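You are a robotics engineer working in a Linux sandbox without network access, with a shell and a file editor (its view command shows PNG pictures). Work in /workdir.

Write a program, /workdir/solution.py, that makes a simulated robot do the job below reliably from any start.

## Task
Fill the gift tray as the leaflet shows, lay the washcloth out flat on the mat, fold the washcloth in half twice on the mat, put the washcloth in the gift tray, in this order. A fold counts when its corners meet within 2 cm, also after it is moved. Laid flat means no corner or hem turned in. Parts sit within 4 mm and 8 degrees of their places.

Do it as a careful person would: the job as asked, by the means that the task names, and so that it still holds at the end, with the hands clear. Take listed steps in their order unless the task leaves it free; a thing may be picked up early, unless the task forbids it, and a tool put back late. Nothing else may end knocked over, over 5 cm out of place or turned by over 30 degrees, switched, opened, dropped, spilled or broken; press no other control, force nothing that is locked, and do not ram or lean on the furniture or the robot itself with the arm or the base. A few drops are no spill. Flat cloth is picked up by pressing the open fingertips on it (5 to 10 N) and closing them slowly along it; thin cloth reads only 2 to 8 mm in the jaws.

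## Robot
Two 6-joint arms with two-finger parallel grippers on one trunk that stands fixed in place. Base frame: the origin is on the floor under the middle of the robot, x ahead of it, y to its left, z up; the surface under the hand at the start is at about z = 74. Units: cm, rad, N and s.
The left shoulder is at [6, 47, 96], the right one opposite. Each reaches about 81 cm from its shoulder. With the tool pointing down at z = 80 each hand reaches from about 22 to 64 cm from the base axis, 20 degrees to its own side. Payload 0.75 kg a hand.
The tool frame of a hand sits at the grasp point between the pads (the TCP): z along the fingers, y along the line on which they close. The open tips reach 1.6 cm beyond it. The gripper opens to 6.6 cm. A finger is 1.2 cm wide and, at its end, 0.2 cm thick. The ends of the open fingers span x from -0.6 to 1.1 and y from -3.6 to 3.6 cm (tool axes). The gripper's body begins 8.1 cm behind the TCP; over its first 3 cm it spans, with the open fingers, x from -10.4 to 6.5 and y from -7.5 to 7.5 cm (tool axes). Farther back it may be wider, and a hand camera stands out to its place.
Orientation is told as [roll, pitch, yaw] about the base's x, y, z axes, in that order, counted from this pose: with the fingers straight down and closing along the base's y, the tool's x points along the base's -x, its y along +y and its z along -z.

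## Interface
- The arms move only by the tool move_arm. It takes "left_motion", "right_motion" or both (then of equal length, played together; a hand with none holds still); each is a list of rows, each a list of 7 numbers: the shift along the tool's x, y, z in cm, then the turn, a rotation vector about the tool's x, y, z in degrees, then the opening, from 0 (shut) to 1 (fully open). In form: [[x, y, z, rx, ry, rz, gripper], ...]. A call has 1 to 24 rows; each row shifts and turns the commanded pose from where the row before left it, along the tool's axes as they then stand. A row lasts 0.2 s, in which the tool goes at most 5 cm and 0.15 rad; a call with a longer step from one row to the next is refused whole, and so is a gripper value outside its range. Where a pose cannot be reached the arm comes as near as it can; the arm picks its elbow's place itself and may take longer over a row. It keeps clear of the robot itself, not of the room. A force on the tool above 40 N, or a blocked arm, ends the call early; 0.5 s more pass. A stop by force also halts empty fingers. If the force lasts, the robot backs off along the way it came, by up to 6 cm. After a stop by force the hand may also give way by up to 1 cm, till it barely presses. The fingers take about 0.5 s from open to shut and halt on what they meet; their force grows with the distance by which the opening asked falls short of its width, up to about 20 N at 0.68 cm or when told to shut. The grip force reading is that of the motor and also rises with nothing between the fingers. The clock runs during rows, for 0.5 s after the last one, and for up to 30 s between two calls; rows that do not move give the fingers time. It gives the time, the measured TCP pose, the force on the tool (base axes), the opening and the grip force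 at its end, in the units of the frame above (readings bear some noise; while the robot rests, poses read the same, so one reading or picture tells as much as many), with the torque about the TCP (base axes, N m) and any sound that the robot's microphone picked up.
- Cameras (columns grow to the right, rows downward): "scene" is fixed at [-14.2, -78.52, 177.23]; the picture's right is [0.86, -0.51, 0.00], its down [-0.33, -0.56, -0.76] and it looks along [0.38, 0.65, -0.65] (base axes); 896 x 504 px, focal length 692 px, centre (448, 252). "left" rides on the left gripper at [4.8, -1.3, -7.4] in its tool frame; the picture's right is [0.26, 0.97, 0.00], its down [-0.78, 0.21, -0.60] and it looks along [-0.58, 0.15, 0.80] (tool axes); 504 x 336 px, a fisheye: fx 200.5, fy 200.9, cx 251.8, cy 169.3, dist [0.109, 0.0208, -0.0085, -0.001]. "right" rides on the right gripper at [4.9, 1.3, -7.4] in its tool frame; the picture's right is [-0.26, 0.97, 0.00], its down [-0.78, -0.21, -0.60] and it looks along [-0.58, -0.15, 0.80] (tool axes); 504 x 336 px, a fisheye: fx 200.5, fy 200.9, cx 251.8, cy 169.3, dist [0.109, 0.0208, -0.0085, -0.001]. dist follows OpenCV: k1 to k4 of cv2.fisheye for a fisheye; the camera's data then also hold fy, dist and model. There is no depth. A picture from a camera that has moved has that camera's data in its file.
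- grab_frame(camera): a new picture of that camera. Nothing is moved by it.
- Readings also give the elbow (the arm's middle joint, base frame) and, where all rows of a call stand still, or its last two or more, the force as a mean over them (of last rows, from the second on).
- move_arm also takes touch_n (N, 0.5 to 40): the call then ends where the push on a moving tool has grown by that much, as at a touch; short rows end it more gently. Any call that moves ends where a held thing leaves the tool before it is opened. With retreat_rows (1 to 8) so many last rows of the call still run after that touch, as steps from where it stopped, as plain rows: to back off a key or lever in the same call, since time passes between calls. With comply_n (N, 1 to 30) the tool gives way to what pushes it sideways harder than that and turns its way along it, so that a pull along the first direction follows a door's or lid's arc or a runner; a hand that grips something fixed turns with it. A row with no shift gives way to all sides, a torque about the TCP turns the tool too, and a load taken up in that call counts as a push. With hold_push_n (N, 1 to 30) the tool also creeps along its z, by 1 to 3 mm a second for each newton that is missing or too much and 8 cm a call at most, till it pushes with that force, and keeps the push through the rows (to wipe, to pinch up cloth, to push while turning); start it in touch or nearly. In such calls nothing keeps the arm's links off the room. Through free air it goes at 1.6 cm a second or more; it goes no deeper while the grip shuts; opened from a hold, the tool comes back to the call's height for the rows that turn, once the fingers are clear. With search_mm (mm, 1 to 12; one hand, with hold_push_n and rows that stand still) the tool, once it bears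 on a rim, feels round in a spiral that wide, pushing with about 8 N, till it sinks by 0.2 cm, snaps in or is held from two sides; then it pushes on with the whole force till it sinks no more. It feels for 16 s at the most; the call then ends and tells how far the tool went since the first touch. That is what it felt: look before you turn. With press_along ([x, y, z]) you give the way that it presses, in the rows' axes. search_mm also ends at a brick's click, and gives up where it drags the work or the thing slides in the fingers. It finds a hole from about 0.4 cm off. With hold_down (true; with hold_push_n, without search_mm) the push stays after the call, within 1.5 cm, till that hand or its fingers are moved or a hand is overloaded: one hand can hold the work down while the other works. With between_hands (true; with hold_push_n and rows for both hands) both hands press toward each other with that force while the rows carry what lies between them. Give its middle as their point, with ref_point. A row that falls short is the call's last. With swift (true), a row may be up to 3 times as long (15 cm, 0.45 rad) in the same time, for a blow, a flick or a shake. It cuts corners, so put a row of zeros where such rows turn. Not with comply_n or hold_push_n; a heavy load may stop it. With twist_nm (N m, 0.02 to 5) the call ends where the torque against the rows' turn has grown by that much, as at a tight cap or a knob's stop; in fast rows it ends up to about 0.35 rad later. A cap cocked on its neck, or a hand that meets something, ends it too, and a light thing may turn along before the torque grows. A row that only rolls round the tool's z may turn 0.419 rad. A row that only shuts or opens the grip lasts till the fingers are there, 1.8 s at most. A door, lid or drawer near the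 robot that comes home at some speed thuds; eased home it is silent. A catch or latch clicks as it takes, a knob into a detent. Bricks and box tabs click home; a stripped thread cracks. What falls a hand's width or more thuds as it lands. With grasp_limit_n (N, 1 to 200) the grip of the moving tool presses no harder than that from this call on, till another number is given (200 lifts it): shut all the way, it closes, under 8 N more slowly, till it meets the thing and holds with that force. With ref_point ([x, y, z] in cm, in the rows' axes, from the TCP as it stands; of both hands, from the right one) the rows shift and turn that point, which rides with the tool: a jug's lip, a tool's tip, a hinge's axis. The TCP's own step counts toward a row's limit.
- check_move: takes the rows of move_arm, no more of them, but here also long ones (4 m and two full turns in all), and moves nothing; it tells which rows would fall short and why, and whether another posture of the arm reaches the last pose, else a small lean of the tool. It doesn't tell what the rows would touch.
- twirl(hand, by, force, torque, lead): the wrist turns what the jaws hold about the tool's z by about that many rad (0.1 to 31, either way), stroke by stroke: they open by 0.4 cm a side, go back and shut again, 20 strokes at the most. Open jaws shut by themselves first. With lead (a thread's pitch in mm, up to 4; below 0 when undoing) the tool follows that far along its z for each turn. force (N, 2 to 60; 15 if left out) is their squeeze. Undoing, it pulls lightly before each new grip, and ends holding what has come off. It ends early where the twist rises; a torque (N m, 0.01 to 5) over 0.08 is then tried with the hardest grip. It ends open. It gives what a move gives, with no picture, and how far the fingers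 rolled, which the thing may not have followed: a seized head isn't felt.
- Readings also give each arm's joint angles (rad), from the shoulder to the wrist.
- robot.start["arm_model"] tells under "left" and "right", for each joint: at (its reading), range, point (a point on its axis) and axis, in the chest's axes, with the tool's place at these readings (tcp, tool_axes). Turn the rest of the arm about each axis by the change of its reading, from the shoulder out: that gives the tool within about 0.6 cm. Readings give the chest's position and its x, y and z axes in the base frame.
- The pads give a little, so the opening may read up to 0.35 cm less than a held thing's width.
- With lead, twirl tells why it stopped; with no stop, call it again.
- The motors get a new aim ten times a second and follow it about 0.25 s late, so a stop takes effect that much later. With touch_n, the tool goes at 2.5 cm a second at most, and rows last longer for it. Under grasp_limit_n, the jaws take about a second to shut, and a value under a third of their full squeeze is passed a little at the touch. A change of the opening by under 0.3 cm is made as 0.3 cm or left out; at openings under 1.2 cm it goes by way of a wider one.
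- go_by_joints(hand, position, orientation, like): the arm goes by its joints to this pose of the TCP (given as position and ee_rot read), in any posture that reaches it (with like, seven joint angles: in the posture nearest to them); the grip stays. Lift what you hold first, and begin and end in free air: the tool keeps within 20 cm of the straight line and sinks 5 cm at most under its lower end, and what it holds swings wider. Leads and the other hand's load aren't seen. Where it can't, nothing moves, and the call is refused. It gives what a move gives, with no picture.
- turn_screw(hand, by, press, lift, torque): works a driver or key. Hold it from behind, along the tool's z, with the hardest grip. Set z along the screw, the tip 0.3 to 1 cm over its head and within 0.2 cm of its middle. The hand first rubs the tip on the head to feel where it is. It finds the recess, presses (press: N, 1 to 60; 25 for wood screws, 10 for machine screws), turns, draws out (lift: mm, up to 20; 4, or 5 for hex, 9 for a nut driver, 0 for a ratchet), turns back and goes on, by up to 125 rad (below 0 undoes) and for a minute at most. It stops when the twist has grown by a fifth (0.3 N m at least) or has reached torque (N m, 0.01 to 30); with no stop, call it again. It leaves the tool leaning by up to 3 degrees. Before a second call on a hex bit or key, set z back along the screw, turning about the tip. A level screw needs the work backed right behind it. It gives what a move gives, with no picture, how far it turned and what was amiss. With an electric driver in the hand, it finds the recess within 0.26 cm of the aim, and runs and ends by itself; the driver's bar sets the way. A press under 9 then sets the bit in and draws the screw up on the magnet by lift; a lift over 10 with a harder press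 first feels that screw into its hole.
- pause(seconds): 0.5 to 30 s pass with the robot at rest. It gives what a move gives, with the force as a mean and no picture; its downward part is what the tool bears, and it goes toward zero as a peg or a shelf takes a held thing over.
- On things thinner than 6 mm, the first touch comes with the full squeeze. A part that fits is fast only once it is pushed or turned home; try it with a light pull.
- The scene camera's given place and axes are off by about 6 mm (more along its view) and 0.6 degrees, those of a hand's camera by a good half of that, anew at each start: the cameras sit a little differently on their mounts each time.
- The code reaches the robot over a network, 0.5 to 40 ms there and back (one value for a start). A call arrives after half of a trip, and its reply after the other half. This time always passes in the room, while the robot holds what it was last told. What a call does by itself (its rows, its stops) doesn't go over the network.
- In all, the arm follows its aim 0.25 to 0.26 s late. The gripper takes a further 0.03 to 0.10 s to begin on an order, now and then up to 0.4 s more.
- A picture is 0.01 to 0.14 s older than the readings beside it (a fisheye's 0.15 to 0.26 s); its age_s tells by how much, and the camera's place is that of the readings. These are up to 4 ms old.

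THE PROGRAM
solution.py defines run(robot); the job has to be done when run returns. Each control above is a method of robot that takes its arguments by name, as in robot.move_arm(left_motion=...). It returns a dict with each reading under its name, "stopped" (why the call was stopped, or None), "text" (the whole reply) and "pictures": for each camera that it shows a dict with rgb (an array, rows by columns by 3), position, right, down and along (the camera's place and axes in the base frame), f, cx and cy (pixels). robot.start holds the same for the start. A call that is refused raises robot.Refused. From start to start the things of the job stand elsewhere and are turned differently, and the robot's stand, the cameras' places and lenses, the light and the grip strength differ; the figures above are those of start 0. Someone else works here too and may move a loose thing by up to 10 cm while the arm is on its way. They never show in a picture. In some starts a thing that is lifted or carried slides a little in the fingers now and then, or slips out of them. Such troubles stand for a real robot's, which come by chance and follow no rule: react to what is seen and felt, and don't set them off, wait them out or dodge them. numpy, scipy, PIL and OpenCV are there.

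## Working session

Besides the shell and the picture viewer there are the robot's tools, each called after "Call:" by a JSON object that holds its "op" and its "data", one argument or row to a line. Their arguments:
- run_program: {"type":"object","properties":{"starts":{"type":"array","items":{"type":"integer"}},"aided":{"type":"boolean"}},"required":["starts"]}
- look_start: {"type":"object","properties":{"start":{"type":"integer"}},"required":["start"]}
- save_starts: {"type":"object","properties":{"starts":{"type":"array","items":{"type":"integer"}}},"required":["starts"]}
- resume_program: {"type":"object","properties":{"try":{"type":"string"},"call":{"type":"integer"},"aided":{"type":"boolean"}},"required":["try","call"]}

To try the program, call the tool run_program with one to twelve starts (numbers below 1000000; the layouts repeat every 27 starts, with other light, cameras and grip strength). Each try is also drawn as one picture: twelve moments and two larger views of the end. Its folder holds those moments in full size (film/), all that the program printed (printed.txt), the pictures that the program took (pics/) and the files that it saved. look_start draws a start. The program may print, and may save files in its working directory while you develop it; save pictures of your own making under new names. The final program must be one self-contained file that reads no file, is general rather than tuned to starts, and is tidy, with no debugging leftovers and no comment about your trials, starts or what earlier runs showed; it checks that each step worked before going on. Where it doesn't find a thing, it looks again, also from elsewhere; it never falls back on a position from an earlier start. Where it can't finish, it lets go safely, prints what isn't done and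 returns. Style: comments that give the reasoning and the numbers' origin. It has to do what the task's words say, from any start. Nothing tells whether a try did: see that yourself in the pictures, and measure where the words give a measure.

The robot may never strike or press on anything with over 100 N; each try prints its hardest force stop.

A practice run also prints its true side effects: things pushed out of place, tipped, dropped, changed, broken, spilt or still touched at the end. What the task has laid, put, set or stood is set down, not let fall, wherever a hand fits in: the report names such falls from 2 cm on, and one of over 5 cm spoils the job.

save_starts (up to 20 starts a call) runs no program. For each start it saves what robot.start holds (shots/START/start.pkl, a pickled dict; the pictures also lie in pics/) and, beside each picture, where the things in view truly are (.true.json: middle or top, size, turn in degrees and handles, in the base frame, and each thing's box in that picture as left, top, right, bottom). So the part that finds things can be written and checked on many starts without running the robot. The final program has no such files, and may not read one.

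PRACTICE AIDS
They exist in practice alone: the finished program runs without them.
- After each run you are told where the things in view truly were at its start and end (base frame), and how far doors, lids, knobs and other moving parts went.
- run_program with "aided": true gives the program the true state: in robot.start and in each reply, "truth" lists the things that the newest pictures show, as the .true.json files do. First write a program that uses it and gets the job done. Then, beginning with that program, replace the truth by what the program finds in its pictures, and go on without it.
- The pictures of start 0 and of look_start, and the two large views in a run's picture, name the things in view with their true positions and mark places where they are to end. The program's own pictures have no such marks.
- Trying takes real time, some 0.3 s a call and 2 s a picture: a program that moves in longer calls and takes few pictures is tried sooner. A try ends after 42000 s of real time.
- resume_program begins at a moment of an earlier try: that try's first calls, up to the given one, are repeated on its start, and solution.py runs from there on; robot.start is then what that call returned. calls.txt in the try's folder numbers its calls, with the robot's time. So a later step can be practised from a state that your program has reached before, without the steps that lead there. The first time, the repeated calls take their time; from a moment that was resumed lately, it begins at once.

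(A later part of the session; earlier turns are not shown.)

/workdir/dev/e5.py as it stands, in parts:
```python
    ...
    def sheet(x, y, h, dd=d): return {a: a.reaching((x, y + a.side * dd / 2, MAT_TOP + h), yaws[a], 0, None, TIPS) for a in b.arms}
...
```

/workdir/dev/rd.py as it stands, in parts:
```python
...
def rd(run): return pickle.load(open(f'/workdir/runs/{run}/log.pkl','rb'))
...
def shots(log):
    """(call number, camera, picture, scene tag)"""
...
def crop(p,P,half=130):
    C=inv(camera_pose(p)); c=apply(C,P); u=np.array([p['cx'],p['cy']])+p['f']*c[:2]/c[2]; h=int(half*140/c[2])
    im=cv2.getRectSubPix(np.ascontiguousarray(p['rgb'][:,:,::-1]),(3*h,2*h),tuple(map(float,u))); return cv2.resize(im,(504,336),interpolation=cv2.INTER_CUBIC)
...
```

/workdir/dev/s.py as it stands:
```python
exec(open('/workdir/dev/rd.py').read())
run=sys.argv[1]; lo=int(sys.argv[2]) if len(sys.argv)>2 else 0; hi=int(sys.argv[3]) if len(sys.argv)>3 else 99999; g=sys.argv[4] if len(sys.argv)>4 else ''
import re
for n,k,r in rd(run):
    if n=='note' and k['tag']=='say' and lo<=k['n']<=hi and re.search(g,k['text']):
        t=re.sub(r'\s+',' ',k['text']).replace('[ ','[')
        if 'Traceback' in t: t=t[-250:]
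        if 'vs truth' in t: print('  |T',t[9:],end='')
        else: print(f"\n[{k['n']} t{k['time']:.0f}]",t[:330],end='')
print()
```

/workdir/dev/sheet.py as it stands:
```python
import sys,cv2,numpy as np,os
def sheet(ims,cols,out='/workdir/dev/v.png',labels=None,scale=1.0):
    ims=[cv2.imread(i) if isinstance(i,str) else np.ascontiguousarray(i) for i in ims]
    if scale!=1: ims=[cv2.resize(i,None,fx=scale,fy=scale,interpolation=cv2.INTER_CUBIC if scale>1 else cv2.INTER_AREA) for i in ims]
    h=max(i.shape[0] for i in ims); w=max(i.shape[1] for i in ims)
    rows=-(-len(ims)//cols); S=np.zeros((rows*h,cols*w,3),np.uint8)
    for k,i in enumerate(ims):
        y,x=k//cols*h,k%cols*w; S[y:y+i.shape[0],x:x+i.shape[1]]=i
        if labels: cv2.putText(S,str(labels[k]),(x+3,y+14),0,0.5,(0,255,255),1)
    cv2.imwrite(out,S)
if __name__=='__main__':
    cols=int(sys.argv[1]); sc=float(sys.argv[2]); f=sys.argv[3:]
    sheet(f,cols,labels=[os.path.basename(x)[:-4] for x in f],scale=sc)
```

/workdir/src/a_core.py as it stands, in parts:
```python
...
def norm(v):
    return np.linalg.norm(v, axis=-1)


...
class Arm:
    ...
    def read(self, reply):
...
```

```bash
cd /workdir; cat dev/t_pk.py dev/show.py dev/t_f2.py dev/t_flat.py dev/rd.py dev/log.py; ls runs | tr '\n' ' '; ls runs/017_start169 runs/017_start169/pics | head -30; which gcc g++ cc clang; python3 -c "import numba" ; python3 -c "import mujoco"
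```

```text
exec(open('/workdir/dev/rd.py').read())
# t_pk.py cols run:n,n ... : raw crops round the true corners of the cloth, contrast raised
cols=int(sys.argv[1]); ims=[];lab=[]
for a in sys.argv[2:]:
    run,ns=a.split(':'); log=rd(run); G=calG(log); V=views(log)
    for n in map(int,ns.split(',')):
        v=[v for v in V if v.n<=n][-1]; C=apply(G,v.truth['washcloth']['own_corners']); uv=v.project(C); c=uv.mean(0)
        h=int(200*7/norm(v.camera[:3,3]-C.mean(0))); k=360/(2*h)
        im=cv2.resize(cv2.getRectSubPix(bgr(v),(2*h,2*h),tuple(map(float,c))),(360,360),interpolation=cv2.INTER_CUBIC)
        for i,p in enumerate((uv-c)*k+180): cv2.circle(im,tuple(map(int,p)),2,[(0,0,255),(0,255,0),(255,0,0),(0,255,255)][i],-1)
        ims.append(im); lab.append(f'{run[-2:]} {v.n}')
sheet(ims,cols,labels=lab,scale=1)
exec(open('/workdir/dev/rd.py').read())
# usage: show.py cols scale run:n,n,n run:n ...   (pictures at or just before call n)
cols=int(sys.argv[1]); sc=float(sys.argv[2]); ims=[]; lab=[]
for a in sys.argv[3:]:
    run,ns=a.split(':'); S=shots(rd(run))
    for n in ns.split(','):
        if '-' in n: lo,hi=map(int,n.split('-')); L=[s for s in S if lo<=s[0]<=hi]
        else: L=[[s for s in S if s[0]<=int(n)][-1]]
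        for s in L: ims.append(cv2.resize(s[2]['rgb'][:,:,::-1],(504,336))); lab.append(f'{run[-7:]} {s[0]} {s[1][0]} {s[3]}')
sheet(ims,cols,labels=lab,scale=sc)
exec(open('/workdir/dev/rd.py').read())
# corners in layer order (bottom: outer lead, inner lead, inner trail, outer trail) relative to the hand, for each fold 2
f=lambda P:' '.join('(%4.1f %5.1f %5.1f)'%tuple(p) for p in P)
for run in sys.argv[1:]:
    S=[k for n,k,r in rd(run) if n=='note' and k['tag']=='state']
    for i,s in enumerate(S):
        if s['name']=='FLAT': flat=s['C']
        if s['name']=='fold1':
            top=flat[:,0]<flat[:,0].mean(); lead=s['C'][:,1]<s['C'][:,1].mean()
            order=[np.flatnonzero((top==t)&(lead==l))[0] for t,l in ((1,1),(0,1),(0,0),(1,0))]
            print('==',run[-3:],s['n'],'fold1 top-bottom',(s['C'][order[0]]-s['C'][order[1]]).round(1),(s['C'][order[3]]-s['C'][order[2]]).round(1),'flat z',(flat[order,2]-74.5).round(1))
            for t in S[i+1:]:
                if 'tips' in t: tip=list(t['tips'].values())[0]
                if 'tip' in t: tip=t['tip']
                if t['name'] in ('pinched','lay0','lay1','before release','fold2'): print('  %-8s'%t['name'][:8],f(t['C'][order]-tip),'h %.1f'%(tip[2]-74.2),t.get('w',''),t.get('var',''))
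                if t['name'] in ('fold2','seen'): break
exec(open('/workdir/dev/rd.py').read())
for run in sys.argv[1:]:
    log=rd(run); mat=[k for n,k,r in log if n=='note' and k['tag']=='cal'][0]['mat']
    for n,k,r in log:
        if n=='note' and k['tag']=='outline' and k['truth'][1]>0.95:
            o=Outline.__new__(Outline); o.points=k['points']; o.real=k['real']
            c,stray=o.box(); C=k['truth'][0]; sides=norm(c-np.roll(c,1,0)); ts=norm((C-np.roll(C,1,0))[:,:2])
            print(run[-2:],k['n'],k['truth'][1],'sides',sides.round(1),'true',ts.round(1),'stray %.2f real %.2f'%(stray,o.real.mean()),'mat %.1f'%np.abs(apply(inv(mat),c)[:,:2]).max(),'z',(C[:,2]-74.5).round(1),'err',cdist(c[:,:2],C[:,:2]).min(1).round(1))
import sys,pickle,glob; sys.path.insert(0,'/workdir/dev')
import os,time
SRC=sorted(glob.glob('/workdir/src/[a-y]_*.py'))
exec(''.join(open(f).read() for f in SRC))
from sheet import sheet
np.set_printoptions(precision=2,suppress=True,linewidth=200)
def rd(run): return pickle.load(open(f'/workdir/runs/{run}/log.pkl','rb'))
def calls(log): return [e for e in log if e[0] not in ('note','start')]
def tdict(tr): return {a['name']+('_goal' if 'top' in a and a['name']=='gift tray' else ''):a for a in tr or []}
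def views(log, final=True):
    """Views of a log; calibration pictures get the final calibration"""
    st=log[0][2]; arms={h:Arm(h,st) for h in ('left','right')}; out=[]; tr=tdict(st.get('truth'))
    cal=[k for n,k,r in log if n=='note' and k['tag']=='cal']
    for n,k,r in log:
        if r.get('truth'): tr={**tr,**tdict(r['truth'])}
        if n=='grab_frame': pic=r['pictures'][k['camera']]
        if n=='note' and k['tag']=='view':
            a=arms[k['arm']]; a.q=k['q']; a.errors=k['errors']; a.mounts=k['mounts']; a.width=k['width']
            if final and cal and k['n']<=cal[0]['n']: a.errors=cal[0]['errors'][a.name]; a.mounts=cal[0]['mounts'][a.name]
            v=View(pic,a.tool@a.mount(),a); v.balance(k['colour']); v.truth=tr; v.n=k['n']; v.width=a.width; out.append(v)
    return out
def bgr(v): return np.uint8(v.rgb[:,:,::-1]).copy()
def TPv(v,name): a=v.truth[name]; return upright(*a['centre'],a.get('yaw',0))
def rectify(v,F,xr,yr,res,z=0):
    X,Y=np.meshgrid(np.arange(xr[0],xr[1],res),np.arange(yr[1],yr[0],-res))
    uv=v.project(apply(F,np.stack([X,Y,np.full_like(X,z)],-1))).astype(np.float32)
    return cv2.remap(bgr(v),uv[...,0],uv[...,1],cv2.INTER_CUBIC)
def says(run, grep=''):
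    for n,k,r in rd(run):
        if n=='note' and k['tag']=='say' and grep in k['text']: print(f"[{k['n']} t{k['time']:.0f}]",k['text'])
def shots(log):
    """(call number, camera, picture, scene tag)"""
    out=[]; n=0
    for i,(nm,k,r) in enumerate(log):
        if nm in('note','start'): continue
        n+=1
        if nm=='grab_frame':
            nx=log[i+1][1] if i+1<len(log) else {}
            out.append((n,k['camera'],r['pictures'][k['camera']],nx.get('name','')))
    return out
def crop(p,P,half=130):
    C=inv(camera_pose(p)); c=apply(C,P); u=np.array([p['cx'],p['cy']])+p['f']*c[:2]/c[2]; h=int(half*140/c[2])
    im=cv2.getRectSubPix(np.ascontiguousarray(p['rgb'][:,:,::-1]),(3*h,2*h),tuple(map(float,u))); return cv2.resize(im,(504,336),interpolation=cv2.INTER_CUBIC)
def film(run,lo=0,hi=9999,cams=('scene','left','right'),cols=5,scale=0.75,P=(40,0,85),half=130,out='/workdir/dev/v.png',show=True):
    S=[s for s in shots(rd(run)) if lo<=s[0]<=hi and s[1] in cams]
    ims=[crop(p,P,half) if c=='scene' else p['rgb'][:,:,::-1] for n,c,p,t in S]; lab=[f'{run[-2:]} {n} {c[0]} {t}' for n,c,p,t in S]
    if show: sheet(ims,cols,labels=lab,scale=scale,out=out)
    return ims,lab
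TN={'tray':'gift tray','insert':'wooden insert','candle':'lavender candle','bottle':'bath salts bottle','lip balm':'lip balm','soap':'honey soap','card':'gift card','card rest':'card rest'}
SHAPES=[TRAY,INSERT,CANDLE,BOTTLE,BALM,SOAP,CARD,REST]
def calG(log):
    cal=[k for n,k,r in log if n=='note' and k['tag']=='cal'][0]
    for n,k,r in log:
        t=tdict(r.get('truth'))
        if 'mat' in t: return cal['mat']@inv(upright(*t['mat']['top'],0))
def truepose(tr,sh,G):
    a=tr[TN[sh.name]]; return G@upright(*a['centre'],a['yaw'])@pose((0,0,-a['size'][2]/2))


# ---- development only: logging wrapper ----
import pickle, traceback, time
np.set_printoptions(precision=2, suppress=True, linewidth=200)
class Logged:
    def __init__(s, robot):
        s.r = robot; s.start = robot.start; s.Refused = robot.Refused; s.log = [('start', {}, robot.start)]
        s.truth = {a['name'] + ('_goal' if 'top' in a and a['name'] == 'gift tray' else ''): a for a in robot.start.get('truth') or []}
        s.time = 0; s.n = 0
    def __getattr__(s, name):
        f = getattr(s.r, name)
        def g(**k):
            r = f(**k); s.n += 1; s.log.append((name, k, r)); s.time = r.get('time', s.time)
            for a in r.get('truth') or []:
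                s.truth[a['name'] + ('_goal' if 'top' in a and a['name'] == 'gift tray' else '')] = a
            if r.get('stopped'): s.note('say', text='STOP ' + str(r['stopped']))
            if 'out of reach' in r['text']: s.note('say', text='SHORT ' + str([l for l in r['text'].split(chr(10)) if 'out of reach' in l]))
            return r
        return g
    def note(s, tag, **k): s.log.append(('note', dict(tag=tag, n=s.n, time=s.time, **k), {}))
    def save(s): pickle.dump(s.log, open('log.pkl', 'wb'))
LOG = None
_look = Body.look
def _logged_look(self, arm):
    v = _look(self, arm)
    LOG.note('view', arm=arm.name, q=v.q, errors=arm.errors.copy(), mounts=list(arm.mounts), width=arm.width, camera=v.camera, tool=v.tool, colour=self.table_colour[arm.name])
    return v
Body.look = _logged_look
def say(*a): LOG.note('say', text=' '.join(map(str, a)))
def logged(main):
    def run(robot):
        global LOG
        LOG = Logged(robot); t0 = time.time()
        try: main(LOG)
        except Exception as e: LOG.note('say', text=traceback.format_exc()); print('EXC', repr(e))
        finally:
            LOG.save(); print('sim', LOG.time, 'real', round(time.time() - t0), 'cpu', round(time.process_time()))
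    return run
def TP(name):
    a = LOG.truth[name]; return upright(*a['centre'], a.get('yaw', 0))
003_start0 004_start15 004_start16 004_start2 005_start0 005_start3 006_start1 006_start13 006_start16 006_start18 006_start2 006_start20 006_start22 006_start26 007_start1 007_start13 007_start16 007_start18 007_start2 007_start20 007_start22 007_start24 007_start26 007_start4 008_start3 008_start7 009_start1 009_start12 009_start2 009_start7 010_start54 010_start57 010_start60 010_start66 010_start72 010_start73 010_start74 010_start78 012_start127 012_start128 012_start131 012_start132 012_start57 012_start81 012_start87 012_start92 012_start93 012_start94 012_start98 012_start99 013_start135 013_start141 013_start146 013_start147 013_start152 013_start153 013_start154 013_start158 013_start57 014_start141 014_start146 014_start29 014_start40 014_start43 014_start46 014_start47 014_start51 014_start57 015_start29 016_start46 017_start162 017_start163 017_start165 017_start167 017_start169 017_start170 017_start171 017_start174 017_start184 runs/017_start169:
calls.txt
film
film.png
log.pkl
pics
printed.txt
solution.py

runs/017_start169/pics:
000_left.json
000_left.png
000_right.json
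000_right.png
000_scene.json
000_scene.png
003_left.json
003_left.png
004_right.json
004_right.png
008_left.json
008_left.png
009_right.json
009_right.png
013_left.json
013_left.png
014_right.json
014_right.png
017_left.json
017_left.pngwhich: no gcc in (/usr/local/sbin:/usr/local/bin:/usr/sbin:/usr/bin:/sbin:/bin)
which: no g++ in (/usr/local/sbin:/usr/local/bin:/usr/sbin:/usr/bin:/sbin:/bin)
which: no cc in (/usr/local/sbin:/usr/local/bin:/usr/sbin:/usr/bin:/sbin:/bin)
which: no clang in (/usr/local/sbin:/usr/local/bin:/usr/sbin:/usr/bin:/sbin:/bin)
Traceback (most recent call last):
  File "<string>", line 1, in <module>
    import numba
ModuleNotFoundError: No module named 'numba'
```

```bash
cd /workdir; python3 dev/t_f2.py 017_start163 017_start169 017_start174 017_start167; python3 dev/t_flat.py 017_start171 | cut -c1-200
```

```text
== 163 158 fold1 top-bottom [-0.3 -0.5  0.3] [-1.5 -0.6  0.2] flat z [0.  0.7 0.3 0. ]
  pinched  (-7.2 -13.8   0.0) (-6.9 -13.3  -0.3) (-5.7  13.6  -0.3) (-7.2  13.0  -0.2) h 0.6 [0.98] 
  lay0     (-4.4  -2.7 -14.5) (-4.6  -1.4 -14.5) (-4.9  -0.6 -14.5) (-5.5   4.5 -13.2) h 14.8  
  lay1     (-4.3   6.3  -9.8) (-4.5   7.9  -9.8) (-5.0   8.9  -9.7) (-8.0   7.3  -9.5) h 10.1  
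  before r (-4.6  12.0  -1.4) (-4.9  13.6  -1.4) (-5.2  14.0  -0.9) (-7.9  12.2  -1.0) h 1.7 [0.78] 
  fold2    (-4.7  12.2  -1.4) (-4.9  13.7  -1.4) (-5.3  14.2  -0.9) (-8.0  12.3  -1.0) h 1.7  (5, 1.0, 14, 0)
== 163 287 fold1 top-bottom [ 0.4 -1.   0.6] [-1.8 -0.6  0.3] flat z [0.  0.1 0.7 0.5]
  pinched  (-6.5 -14.2   0.4) (-6.9 -13.2  -0.2) (-6.6  13.3  -0.2) (-8.3  12.4   0.6) h 0.5 [0.77] 
  lay0     (-6.2  -1.0 -14.2) (-5.8  -0.3 -14.3) (-5.4   1.3 -14.1) (-7.9   4.5 -11.1) h 15.2  
  lay1     (-7.7   6.1  -9.6) (-7.3   7.2  -9.5) (-7.0   8.4  -9.2) (-9.8   5.8  -8.4) h 9.9  
  before r (-7.9  11.4  -1.3) (-7.5  12.6  -1.1) (-7.0  13.6  -0.5) (-9.9  11.2  -0.1) h 1.6 [0.74] 
  fold2    (-8.0  11.7  -1.3) (-7.6  12.8  -1.1) (-7.1  13.8  -0.5) (-10.0  11.5  -0.3) h 1.6  (5, 1.0, 14, 0)
== 163 439 fold1 top-bottom [-0.6  0.   0.5] [-0.8  0.1  0.3] flat z [0.  1.4 0.  0. ]
  pinched  (-7.3 -13.6   0.3) (-6.7 -13.6  -0.2) (-5.3  13.8  -0.2) (-5.7  13.6   0.2) h 0.5 [0.85] 
  lay0     (-5.7  -4.8 -13.2) (-5.1  -1.2 -14.4) (-4.3  -0.6 -14.5) (-3.7   0.6 -13.8) h 14.8  
  lay1     (-8.3   4.2  -9.8) (-6.5   7.2  -9.5) (-5.7   9.0  -9.8) (-5.2   9.5  -9.5) h 10.1  
  before r (-8.3  10.4  -1.3) (-6.3  12.9  -1.1) (-5.3  14.2  -1.2) (-4.8  14.1  -0.4) h 1.6 [0.78] 
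  fold2    (-8.3  10.8  -1.3) (-6.2  13.3  -1.1) (-5.3  14.6  -1.2) (-4.8  14.6  -0.5) h 1.6  (5, 1.0, 14, 0)
== 169 128 fold1 top-bottom [-1.   0.1  0.1] [-0.7  0.4  0.8] flat z [0.  0.4 0.3 0.2]
  pinched  (-6.9 -12.8  -0.0) (-5.9 -12.9  -0.1) (-6.2  12.4  -0.1) (-6.9  12.8   0.7) h 0.4 [0.84] 
  lay0     (-5.4  -2.4 -13.0) (-3.8  -1.2 -14.0) (-4.5  -0.8 -13.3) (-5.4   3.0 -13.1) h 14.5  
  lay1     (-5.9   5.0  -9.0) (-4.3   7.8  -9.0) (-5.1   7.6  -8.6) (-6.0   9.3  -8.2) h 9.3  
  before r (-6.0  10.7  -1.3) (-4.2  13.3  -1.1) (-4.9  12.9  -0.7) (-5.5  13.8   0.2) h 1.6 [0.81] 
  fold2    (-6.1  11.2  -1.3) (-4.2  13.9  -1.1) (-5.0  13.5  -0.7) (-5.8  14.1   0.1) h 1.6  (6.4, 1.0, 14, 0)
== 169 359 fold1 top-bottom [-1.1  0.2  0.3] [-0.7  0.3  1.1] flat z [0.  0.8 0.  0.7]
  pinched  (-7.3 -12.4   0.2) (-6.2 -12.7  -0.1) (-6.9  12.1   0.1) (-7.4  12.2   1.5) h 0.4 [1.32] 
  lay0     (-7.3  -2.3 -12.1) (-6.4  -0.1 -13.0) (-6.8   0.9 -12.0) (-5.9   5.2 -10.9) h 14.4  
  lay1     (-8.0   4.6  -8.7) (-6.2   7.4  -8.8) (-7.0   7.4  -8.2) (-8.4   7.5  -7.1) h 9.1  
  before r (-7.8   9.8  -1.2) (-5.8  12.5  -1.1) (-6.5  12.2  -0.5) (-8.0  12.1   0.8) h 1.7 [1.21] 
  fold2    (-7.8  10.2  -1.2) (-5.8  12.9  -1.2) (-6.6  12.6  -0.5) (-8.1  12.5   0.6) h 1.7  (6.4, 1.0, 14, 0)
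== 174 148 fold1 top-bottom [ 1.1 -0.4  0.6] [-0.9 -0.4  0.2] flat z [0.2 0.1 0.6 0. ]
  pinched  (-6.8 -13.4   0.5) (-7.8 -13.0  -0.1) (-7.5  13.0  -0.3) (-8.4  12.6   0.0) h 0.6 [0.67] 
  lay0     (-3.8  -1.3 -14.5) (-4.7  -0.8 -15.0) (-4.8   0.7 -14.7) (-7.1   4.3 -12.3) h 15.6  
  lay1     (-4.6   6.5 -10.2) (-5.2   8.0 -10.2) (-5.3   8.5  -9.8) (-8.1   7.1 -10.0) h 10.5  
  before r (-4.6  12.5  -1.6) (-5.3  14.0  -1.6) (-5.3  14.3  -1.0) (-7.5  13.0  -1.2) h 1.9 [0.46] 
  fold2    (-4.7  13.0  -1.6) (-5.3  14.4  -1.6) (-5.2  14.8  -1.1) (-7.5  13.5  -1.2) h 1.9  (4, 1.0, 14, 0)
== 174 358 fold1 top-bottom [ 1.2 -0.4  0.5] [ 1.3 -0.4  0.6] flat z [0.  1.2 0.3 0. ]
  pinched  (-6.8 -13.3   0.2) (-8.0 -13.0  -0.3) (-8.0  13.1  -0.3) (-6.7  12.7   0.3) h 0.6 [0.69] 
  lay0     (-7.8  -0.5 -12.2) (-7.7   1.0 -13.5) (-8.7   1.6 -13.0) (-7.4   2.0 -12.2) h 15.4  
  lay1     (-9.1   2.6 -10.1) (-8.8   5.8 -10.3) (-9.8   5.9 -10.0) (-8.7   6.0  -9.2) h 10.6  
  before r (-9.7   8.8  -1.4) (-9.0  11.8  -1.4) (-10.0  12.0  -1.0) (-8.9  11.9  -0.2) h 1.7 [0.64] 
  fold2    (-9.8   9.0  -1.4) (-9.2  12.1  -1.4) (-10.1  12.2  -1.0) (-9.0  12.1  -0.2) h 1.7  (4, 1.0, 14, 0)
71 129 0.98 sides [27.4 30.1 30.3 28.9] true [28.7 28.6 27.8 29.3] stray 0.72 real 1.00 mat 18.1 z [0.7 3.  0.6 1. ] err [0.6 0.9 1.1 0.7]
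71 158 0.98 sides [27.7 30.4 30.3 28.6] true [29.  28.7 28.2 29.4] stray 0.73 real 1.00 mat 17.9 z [0.8 3.  0.6 1.1] err [0.7 0.5 0.9 0.6]
71 187 0.97 sides [27.8 30.2 30.3 28.6] true [29.  28.8 28.3 29.3] stray 0.76 real 1.00 mat 18.5 z [0.8 3.1 0.6 1. ] err [0.7 0.5 1.  0.6]
71 216 0.99 sides [27.8 30.1 30.2 28.5] true [28.7 28.7 28.1 29.1] stray 0.76 real 1.00 mat 18.8 z [0.8 3.1 0.7 1.2] err [0.5 0.6 1.1 0.4]
71 245 0.99 sides [27.5 30.4 30.2 28.5] true [28.9 28.7 28.1 29.2] stray 0.89 real 1.00 mat 18.9 z [0.8 3.1 0.7 1.1] err [0.7 0.5 1.3 0.6]
71 274 0.98 sides [27.4 30.2 30.6 28.5] true [28.8 28.7 28.1 28.8] stray 1.15 real 1.00 mat 18.7 z [0.9 3.  0.6 1. ] err [0.8 0.7 1.6 0.5]
71 303 0.99 sides [27.7 30.3 30.3 29. ] true [29.  28.9 28.3 29.4] stray 0.65 real 1.00 mat 18.3 z [0.9 3.  0.6 1. ] err [0.6 0.5 0.9 0.6]
71 332 0.98 sides [27.4 30.1 30.5 28.7] true [28.8 28.7 28.  29.1] stray 1.15 real 1.00 mat 18.8 z [1.  3.  0.7 1. ] err [0.5 0.6 1.6 0.6]
71 361 0.99 sides [27.6 30.2 30.2 29.2] true [29.  29.  28.4 29.3] stray 0.76 real 1.00 mat 18.4 z [0.8 3.1 0.6 1. ] err [0.5 0.4 1.  0.6]
71 390 0.98 sides [27.3 30.4 30.3 28.4] true [28.7 28.7 27.8 29.4] stray 0.87 real 1.00 mat 19.1 z [0.9 3.  0.6 1. ] err [0.7 0.4 1.4 0.7]
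71 419 0.97 sides [27.7 30.5 30.3 28.6] true [29.  28.8 28.3 29.3] stray 0.81 real 1.00 mat 18.3 z [0.8 3.  0.6 1. ] err [0.8 0.6 1.  0.6]
71 448 0.99 sides [27.2 30.1 30.4 28.6] true [28.8 28.7 27.9 28.9] stray 1.20 real 1.00 mat 18.8 z [0.9 3.  0.7 0.9] err [0.6 0.6 1.6 0.5]
71 476 0.98 sides [26.8 30.2 30.5 28.7] true [28.8 28.8 27.4 29.2] stray 1.07 real 1.00 mat 18.8 z [0.8 3.4 0.7 1. ] err [0.6 0.5 1.5 0.3]
71 505 0.99 sides [27.4 30.3 30.4 28.5] true [28.8 28.8 27.8 29.3] stray 0.93 real 1.00 mat 18.9 z [0.8 3.  0.7 1.1] err [0.5 0.5 1.4 0.4]
71 534 0.99 sides [27.4 30.2 30.4 28.5] true [28.9 28.7 27.9 29.2] stray 1.07 real 1.00 mat 18.7 z [0.9 3.  0.6 0.9] err [0.6 0.4 1.5 0.6]
```

```bash
cd /workdir; python3 dev/s.py 017_start171 120 200 . | cut -c1-220; python3 dev/show.py 4 0.9 017_start171:128,129,157,158,186,187,215,216
```

```text
[121 t169] TRUTH released 0.98 [[55.3, 6.6, 75.2], [26.7, 5.7, 77.5], [25.3, -22.1, 75.1], [54.6, -22.1, 75.5]]
[129 t176] TRUTH seen 0.98 [[55.3, 6.6, 75.2], [26.7, 5.7, 77.5], [25.3, -22.1, 75.1], [54.6, -22.1, 75.5]]
[129 t176] flat? [27.36 30.12 30.34 28.89] 0.72 844 [24.7 -21.91 54.8 -22.93 56.14 7.37 27.32 5.33]
[129 t176] pair 0.73 [55.6 6.39] sq 0.72 cost 0.15 [54.99 -21.95] sq 0.66 cost 0.00
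[132 t181] tip moved [-0.32 0.07] [108. 98.]
[136 t186] pinch left off [0.2 -0.22 -0.11] F [-4.6 4.1 7. ] w 0.25 lean 18
[136 t186] TRUTH pinched 0.96 [[55.2, 5.2, 74.9], [28.2, 6.1, 78.2], [25.7, -21.5, 75.1], [54.9, -21.8, 75.5]]
[139 t188] tip moved [0.12 0.24] [109. 80.]
[143 t193] pinch right off [0.12 0.12 -0.14] F [-5.6 -3.4 9.7] w 0.24 lean 0
[143 t193] TRUTH pinched 0.96 [[54.8, 5.0, 77.2], [28.3, 6.1, 78.4], [27.2, -22.4, 75.1], [54.8, -20.6, 75.9]]
[146 t200] stretch 28.3 27.78 [1.2 -7.2 1. ] [1.1 4.8 1.4] 0.25 0.23
[147 t200] stretch 30.3 28.67 [2.1 -13.3 1.9] [2.4 11.6 1.3] 0.26 0.23
[148 t205] TRUTH before release 0.97 [[53.3, 5.8, 75.7], [26.1, 5.7, 77.5], [25.2, -22.5, 75.1], [53.3, -21.8, 76.4]]
[150 t209] TRUTH released 0.98 [[54.8, 6.3, 75.3], [26.1, 5.7, 77.5], [25.2, -22.5, 75.1], [54.6, -22.7, 75.6]]
[158 t216] TRUTH seen 0.98 [[54.8, 6.3, 75.3], [26.1, 5.7, 77.5], [25.2, -22.5, 75.1], [54.6, -22.7, 75.6]]
[158 t216] flat? [27.68 30.45 30.3 28.61] 0.73 851 [24.53 -22.42 54.97 -23.09 55.02 7.21 26.48 5.19]
[158 t216] pair 0.75 [54.95 6.17] sq 0.73 cost 0.15 [54.77 -22.56] sq 0.62 cost 0.00
[161 t221] tip moved [0.04 -0.11] [107. 90.]
[165 t226] pinch left off [0.31 -0.27 -0.12] F [-4.3 5.2 5.7] w 0.23 lean 18
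[165 t226] TRUTH pinched 0.94 [[54.8, 5.1, 75.1], [28.1, 5.9, 78.6], [26.0, -21.5, 75.1], [55.3, -21.6, 75.6]]
[168 t228] tip moved [0.64 1.31] [107. 78.]
[172 t233] pinch right off [0.08 0.05 -0.12] F [-5.6 -3.8 9. ] w 0.27 lean 0
[172 t233] TRUTH pinched 0.96 [[54.5, 4.6, 77.6], [28.1, 5.9, 78.6], [27.3, -22.4, 75.1], [54.8, -20.4, 75.8]]
[175 t239] stretch 27.5 26.89 [1. -7.2 1.7] [0.3 5. 1.4] 0.23 0.25
[176 t240] stretch 29.5 27.85 [1.8 -12.8 1.9] [1.3 10.2 1.2] 0.24 0.24
[177 t245] TRUTH before release 0.97 [[53.3, 5.6, 75.5], [25.8, 6.5, 77.6], [25.4, -21.8, 75.1], [53.0, -21.5, 76.6]]
[179 t248] TRUTH released 0.97 [[54.7, 6.8, 75.3], [25.9, 6.5, 77.6], [25.4, -21.8, 75.1], [54.7, -22.2, 75.5]]
[187 t255] TRUTH seen 0.97 [[54.7, 6.8, 75.3], [25.9, 6.5, 77.6], [25.4, -21.8, 75.1], [54.7, -22.2, 75.5]]
[187 t255] flat? [27.85 30.24 30.32 28.58] 0.76 852 [24.77 -21.54 55. -22.52 55. 7.79 26.47 6.25]
[187 t255] pair 0.84 [54.79 6.72] sq 0.64 cost 0.15 [55.11 -21.95] sq 0.80 cost 0.00
[190 t260] tip moved [0.05 -0.13] [106. 94.]
[194 t265] pinch left off [0.19 -0.26 -0.12] F [-4.7 4.2 6. ] w 0.23 lean 18
[194 t265] TRUTH pinched 0.95 [[54.7, 5.7, 75.0], [27.7, 6.9, 78.0], [25.9, -20.9, 75.1], [55.2, -21.0, 75.5]]
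[197 t267] tip moved [0.01 1.06] [107. 75.]
```

View /workdir/dev/v.png

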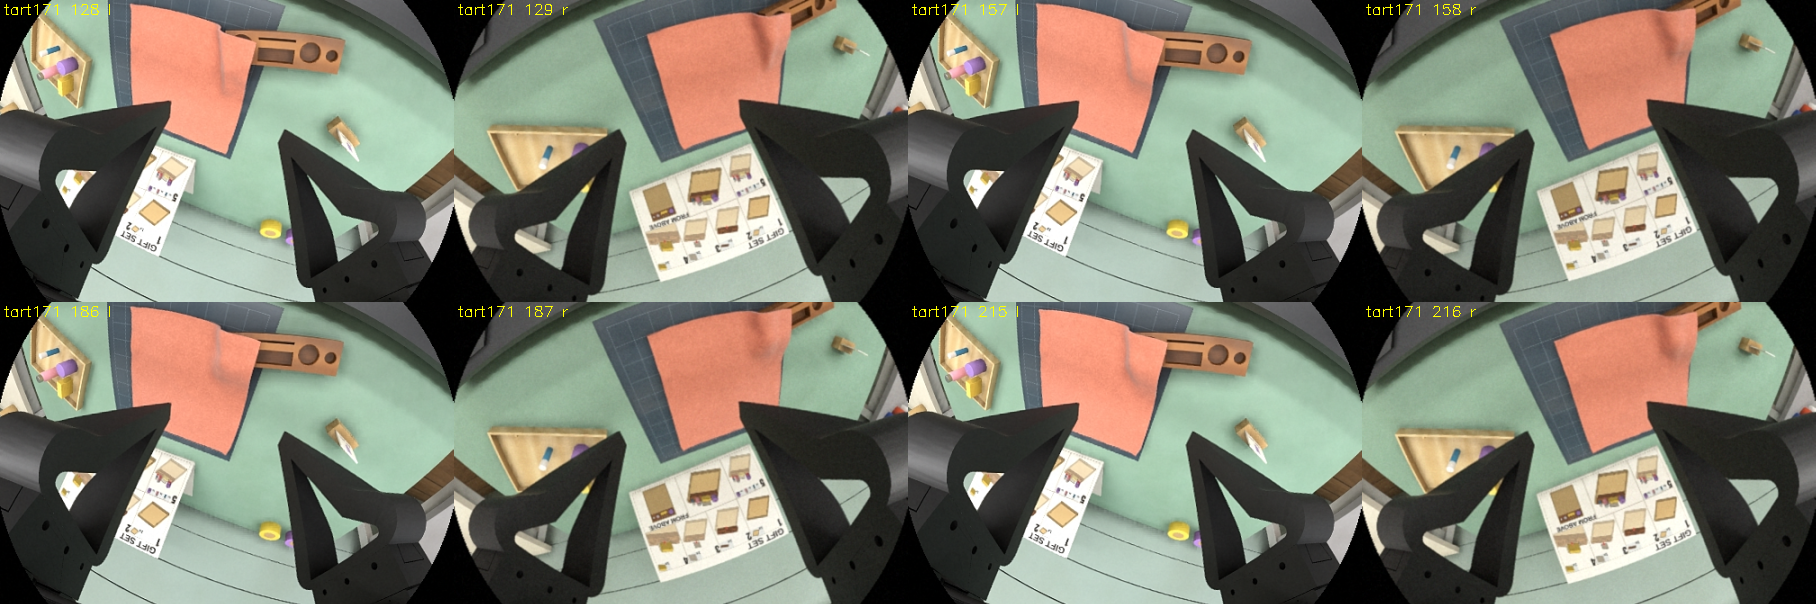

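```bash
cd /workdir; python3 dev/t_flat.py 017_start170 017_start167 | cut -c1-200 | awk 'NR%3==1'; python3 dev/show.py 4 0.9 017_start170:200,201,300,301 017_start167:200,201,300,301
```

```text
70 131 0.98 sides [27.8 29.9 29.7 29.5] true [27.3 29.7 29.5 29.2] stray 1.24 real 1.00 mat 17.6 z [0.1 0.  0.9 0.4] err [0.2 0.3 0.4 2.5]
70 218 0.99 sides [27.7 29.9 30.1 29.4] true [26.9 28.9 28.9 29.3] stray 1.32 real 1.00 mat 18.2 z [0.3 1.3 0.  0. ] err [0.3 0.9 0.6 2.9]
70 332 0.96 sides [27.4 29.7 30.4 29.2] true [29.2 29.2 27.7 28.8] stray 1.27 real 1.00 mat 18.5 z [0.7 0.5 1.2 1.1] err [0.5 0.6 0.6 1.8]
70 392 0.98 sides [27.7 30.1 30.  29.2] true [29.4 28.8 27.8 29.5] stray 1.31 real 1.00 mat 18.4 z [0.  0.9 0.  0.6] err [0.3 0.4 0.4 1.8]
70 478 0.98 sides [27.6 29.8 30.1 29.6] true [29.5 29.4 27.4 29.2] stray 1.39 real 1.00 mat 18.2 z [0.  0.1 0.  0.8] err [0.2 0.3 0.5 2.8]
67 131 1.0 sides [27.7 29.7 30.3 29.5] true [29.2 28.7 28.5 28.7] stray 0.82 real 1.00 mat 16.4 z [0.9 0.9 3.2 0. ] err [0.2 0.4 1.4 1. ]
67 201 0.98 sides [25.9 29.6 31.1 30.4] true [29.4 28.8 28.1 26.6] stray 1.50 real 1.00 mat 17.6 z [0.5 1.3 5.2 0. ] err [0.1 0.3 2.3 1.5]
67 319 0.97 sides [25.2 29.8 31.  30.2] true [27.5 28.8 28.6 27.5] stray 1.54 real 1.00 mat 17.9 z [0.  1.3 0.5 4.9] err [0.4 0.9 1.8 3.2]
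67 387 0.97 sides [25.6 29.8 31.2 30.1] true [27.3 28.7 29.  26.3] stray 1.77 real 1.00 mat 17.3 z [0.7 0.  0.  5.9] err [0.2 0.9 2.1 2.3]
67 461 0.97 sides [28.6 30.4 29.4 27.2] true [28.7 29.2 28.2 28.5] stray 1.06 real 1.00 mat 19.9 z [ 0.9  0.   3.2 -0.1] err [1.  0.7 0.3 1.1]
67 521 0.97 sides [28.7 30.1 29.5 28.6] true [28.8 28.3 28.4 28.5] stray 0.68 real 1.00 mat 17.6 z [0.6 1.6 3.3 0.7] err [0.8 0.6 1.1 0.1]
```

View /workdir/dev/v.png

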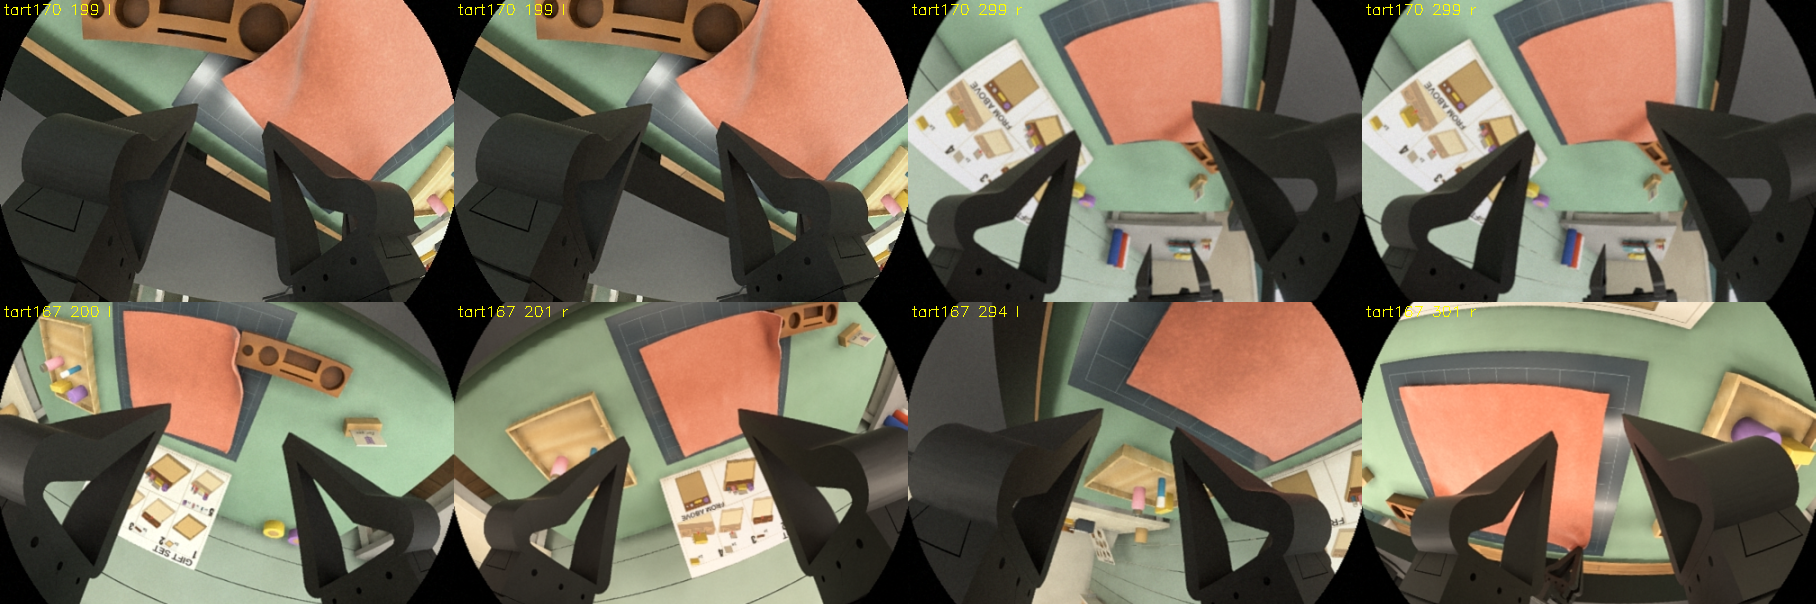

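```bash
cd /workdir
python3 - <<'E'
exec(open('/workdir/dev/rd.py').read())
for run in ('017_start163','017_start169','017_start174'):
    log=rd(run)
    print(run,[(s[0]) for s in shots(log) if s[1]=='scene'])
    print([(k['n'],k['name']) for n,k,r in log if n=='note' and k['tag']=='state' and k['name'] in ('fold1','fold2','carry','miss','FLAT')])
ims=[];lab=[]
for run in ('017_start163','017_start169','017_start174'):
    log=rd(run)
    S=[s for s in shots(log) if s[1]=='scene']
    st=[k for n,k,r in log if n=='note' and k['tag']=='state' and k['name']=='lay0']
    for s in S[:4]:
        k=[k for k in st if k['n']<=s[0]][-1]
        ims.append(crop(s[2],k['tip']-(0,0,7),half=45)); lab.append(f'{run[-3:]} {s[0]}')
sheet(ims,4,labels=lab,scale=0.9)
E
```

```text
017_start163 [169, 202, 298, 330, 450]
[(143, 'FLAT'), (158, 'fold1'), (179, 'fold2'), (212, 'carry'), (271, 'FLAT'), (287, 'fold1'), (308, 'fold2'), (340, 'carry'), (424, 'FLAT'), (439, 'fold1'), (460, 'fold2')]
017_start169 [139, 167, 195, 213, 231, 259, 370, 398, 426, 444, 462, 490, 508, 526]
[(113, 'FLAT'), (128, 'fold1'), (149, 'fold2'), (177, 'carry'), (205, 'carry'), (223, 'carry'), (241, 'carry'), (269, 'carry'), (344, 'FLAT'), (359, 'fold1'), (380, 'fold2'), (408, 'carry'), (436, 'carry'), (454, 'carry'), (472, 'carry'), (500, 'carry'), (518, 'carry'), (536, 'carry')]
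017_start174 [159, 187, 215, 369, 397, 425]
[(132, 'FLAT'), (148, 'fold1'), (169, 'fold2'), (197, 'carry'), (225, 'carry'), (342, 'FLAT'), (358, 'fold1'), (379, 'fold2'), (407, 'carry'), (435, 'carry')]
```

View /workdir/dev/v.png

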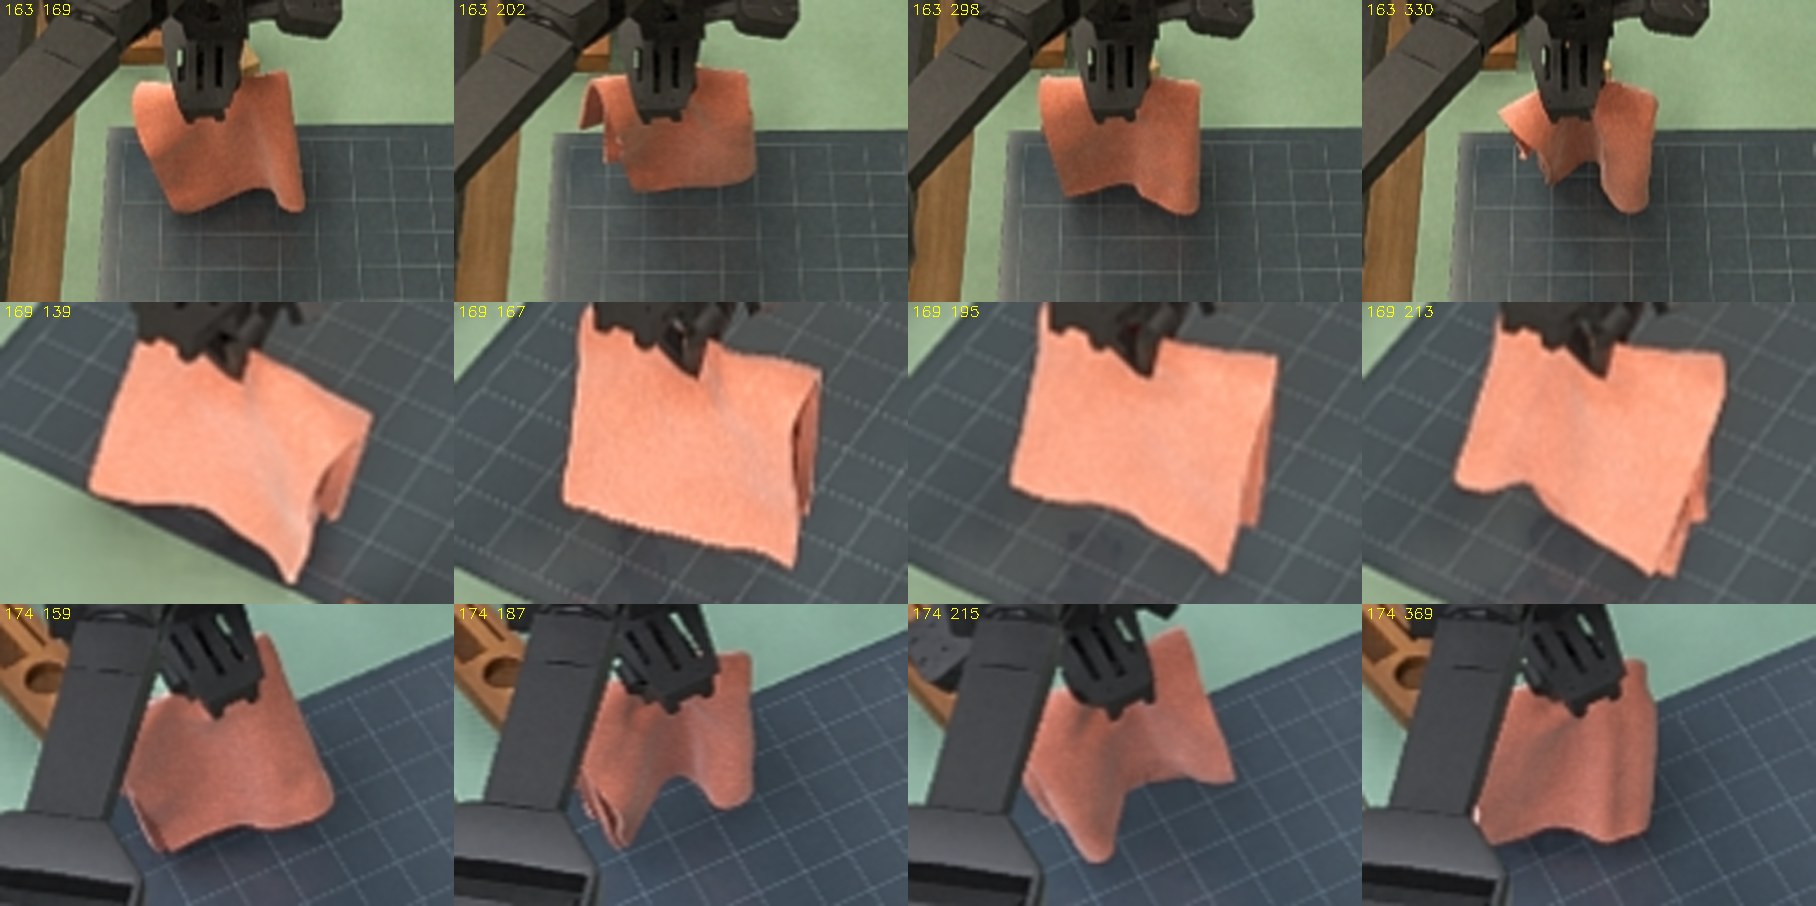

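```bash
cd /workdir; cat > dev/t_carry.py <<'E'
exec(open('/workdir/dev/rd.py').read())
# corner offsets from their mean, along `way` (toward the spine) and across, per layer, for each packet state
for run in sys.argv[1:]:
    S=[k for n,k,r in rd(run) if n=='note' and k['tag']=='state']
    for i,s in enumerate(S):
        if s['name']=='FLAT': flat=s['C']
        if s['name']=='fold1':
            top=flat[:,0]<flat[:,0].mean(); lead=s['C'][:,1]<s['C'][:,1].mean()
            order=[np.flatnonzero((top==t)&(lead==l))[0] for t,l in ((1,1),(0,1),(0,0),(1,0))]
        if s['name'] in ('fold2','carry','miss'):
            C=s['C'][order]; d=C-C[1:3].mean(0)
            print(run[-3:],s['n'],s['name'],' '.join('(%4.1f %4.1f z%3.1f)'%(p[0],p[1],z-74.2) for p,z in zip(d,C[:,2])),s.get('var'),s.get('turn'),s.get('w'),'sides',norm(s['corners']-np.roll(s['corners'],1,0)).round(1))
E
python3 dev/t_carry.py 017_start163 017_start169 017_start174; python3 dev/t_pk.py 5 017_start169:143,146,149,152,155,158 017_start163:175,179,182,185 017_start174:165,169,172,175,178
```

```text
163 179 fold2 ( 0.4 -1.8 z0.3) ( 0.2 -0.3 z0.3) (-0.2  0.3 z0.8) (-2.9 -1.6 z0.7) (5, 1.0, 14, 0) None None sides [15.3 15.2 16.  16.9]
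163 212 carry ( 2.6  4.5 z1.0) (-0.3 -0.3 z0.6) ( 0.3  0.3 z1.4) (-1.8 -2.6 z0.9) (3, 5, 1.2, 0) 0 1.41 sides [17.7 17.6 14.2 14.4]
163 308 fold2 (-0.6 -1.6 z0.3) (-0.2 -0.5 z0.5) ( 0.2  0.5 z1.1) (-2.6 -1.8 z1.3) (5, 1.0, 14, 0) None None sides [16.  15.5 15.8 16.1]
163 340 carry ( 1.3 -0.6 z0.3) (-0.4 -0.3 z0.3) ( 0.4  0.3 z1.3) (-2.5 -3.6 z0.5) (2, 4, 1.2, 0) 0 0.96 sides [16.6 15.3 15.4 15.8]
163 460 fold2 (-2.6 -3.1 z0.3) (-0.5 -0.6 z0.5) ( 0.5  0.6 z0.4) ( 1.0  0.6 z1.1) (5, 1.0, 14, 0) None None sides [15.9 14.7 15.5 16.9]
169 149 fold2 (-1.5 -2.5 z0.3) ( 0.4  0.2 z0.5) (-0.4 -0.2 z0.9) (-1.2  0.4 z1.7) (6.4, 1.0, 14, 0) None None sides [16.  15.3 15.7 15.7]
169 177 carry (-1.2 -2.9 z0.5) ( 0.4  0.5 z0.5) (-0.4 -0.5 z0.8) (-1.2  0.3 z1.6) (0.2, 4.6, 0.5, 25) 0 0.88 sides [15.9 15.3 15.7 15.7]
169 205 carry (-1.2 -2.7 z0.4) ( 0.5  0.7 z0.7) (-0.5 -0.7 z0.9) (-1.0 -0.4 z1.9) (0.2, 5.6, 0.5, 22) 0 0.92 sides [16.2 15.  15.2 15.6]
169 223 carry (-2.0 -2.9 z0.6) (-0.0  0.7 z0.7) ( 0.0 -0.7 z1.0) ( 0.1 -0.3 z2.1) (0.2, 4.6, 0.5, 25) 0 0.99 sides [16.5 14.9 14.9 16.1]
169 241 carry (-1.1 -2.8 z0.5) ( 0.2  1.2 z0.8) (-0.2 -1.2 z1.2) (-0.1 -0.4 z2.2) (0.2, 5.6, 0.5, 22) 0 0.92 sides [16.7 15.1 14.6 15.6]
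169 269 carry (-1.8 -3.7 z0.5) ( 0.2  1.0 z0.9) (-0.2 -1.0 z1.0) ( 0.1 -0.3 z1.9) (0.2, 4.6, 0.5, 25) 0 1.03 sides [16.9 14.9 14.6 15.7]
169 380 fold2 (-1.6 -2.6 z0.5) ( 0.4  0.2 z0.5) (-0.4 -0.2 z1.2) (-1.9 -0.3 z2.3) (6.4, 1.0, 14, 0) None None sides [15.7 15.3 15.9 15.7]
169 408 carry (-1.5 -2.6 z0.4) ( 0.0  0.4 z0.7) (-0.0 -0.4 z1.4) (-1.9 -1.0 z2.8) (0.2, 5.6, 0.5, 22) 0 1.1 sides [16.2 15.1 15.1 15.7]
169 436 carry (-1.4 -2.5 z0.4) (-0.0  0.4 z0.8) ( 0.0 -0.4 z1.4) (-2.2 -1.4 z2.8) (0.2, 4.6, 0.5, 25) 0 1.06 sides [16.7 15.1 14.9 15.8]
169 454 carry (-1.2 -2.1 z0.4) (-0.0  0.5 z0.8) ( 0.0 -0.5 z1.5) (-2.1 -1.3 z3.0) (0.2, 5.6, 0.5, 22) 0 1.01 sides [16.7 15.2 15.2 16. ]
169 472 carry (-2.0 -2.7 z0.6) (-0.1  0.3 z0.8) ( 0.1 -0.3 z1.4) (-2.2 -1.2 z2.9) (0.2, 4.6, 0.5, 25) 0 0.99 sides [16.5 15.2 14.8 15.9]
169 500 carry (-2.3 -3.1 z0.8) (-0.1  0.4 z0.9) ( 0.1 -0.4 z1.3) (-1.9 -1.1 z3.0) (0.2, 5.6, 0.5, 22) 0 0.9 sides [16.6 15.4 15.1 15.8]
169 518 carry (-2.1 -2.6 z0.6) (-0.2  0.4 z0.9) ( 0.2 -0.4 z1.4) (-2.3 -1.4 z2.9) (0.2, 4.6, 0.5, 25) 0 0.88 sides [16.7 15.2 15.1 16. ]
169 536 carry (-2.5 -3.1 z0.7) (-0.4  0.6 z0.9) ( 0.4 -0.6 z1.4) (-2.2 -1.7 z3.0) (0.2, 5.6, 0.5, 22) 0 0.92 sides [17.1 15.  15.3 16.1]
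174 169 fold2 ( 0.6 -1.6 z0.3) (-0.0 -0.2 z0.3) ( 0.0  0.2 z0.8) (-2.2 -1.1 z0.7) (4, 1.0, 14, 0) None None sides [15.8 15.4 15.9 16.1]
174 197 carry ( 0.1 -2.4 z0.3) (-0.3 -0.8 z0.3) ( 0.3  0.8 z0.3) (-1.8 -0.9 z0.9) (0, 5, 0.7, 14) 0 1.03 sides [16.3 15.4 16.  16. ]
174 225 carry (-0.9  0.2 z1.6) ( 0.4 -0.4 z1.3) (-0.4  0.4 z0.3) ( 2.1 -4.8 z0.6) (2.5, 6.4, 1.4, 0) 180 1.33 sides [15.  15.3 16.6 15.9]
174 379 fold2 (-0.1 -3.1 z0.3) ( 0.4 -0.1 z0.3) (-0.4  0.1 z0.7) ( 0.7  0.0 z1.5) (4, 1.0, 14, 0) None None sides [15.8 14.5 15.8 15.5]
174 407 carry ( 0.0 -3.8 z0.3) ( 0.5  0.2 z0.3) (-0.5 -0.2 z0.7) ( 0.6 -0.2 z1.5) (0, 5, 0.7, 14) 0 0.99 sides [16.  14.7 15.5 15. ]
174 435 carry (-1.8 -0.8 z0.4) ( 2.4  1.3 z1.7) (-2.4 -1.3 z0.5) (-1.5 -1.0 z1.6) (2.5, 6.4, 1.4, 0) 0 1.33 sides [14.3 14.8 15.3 15.3]
```

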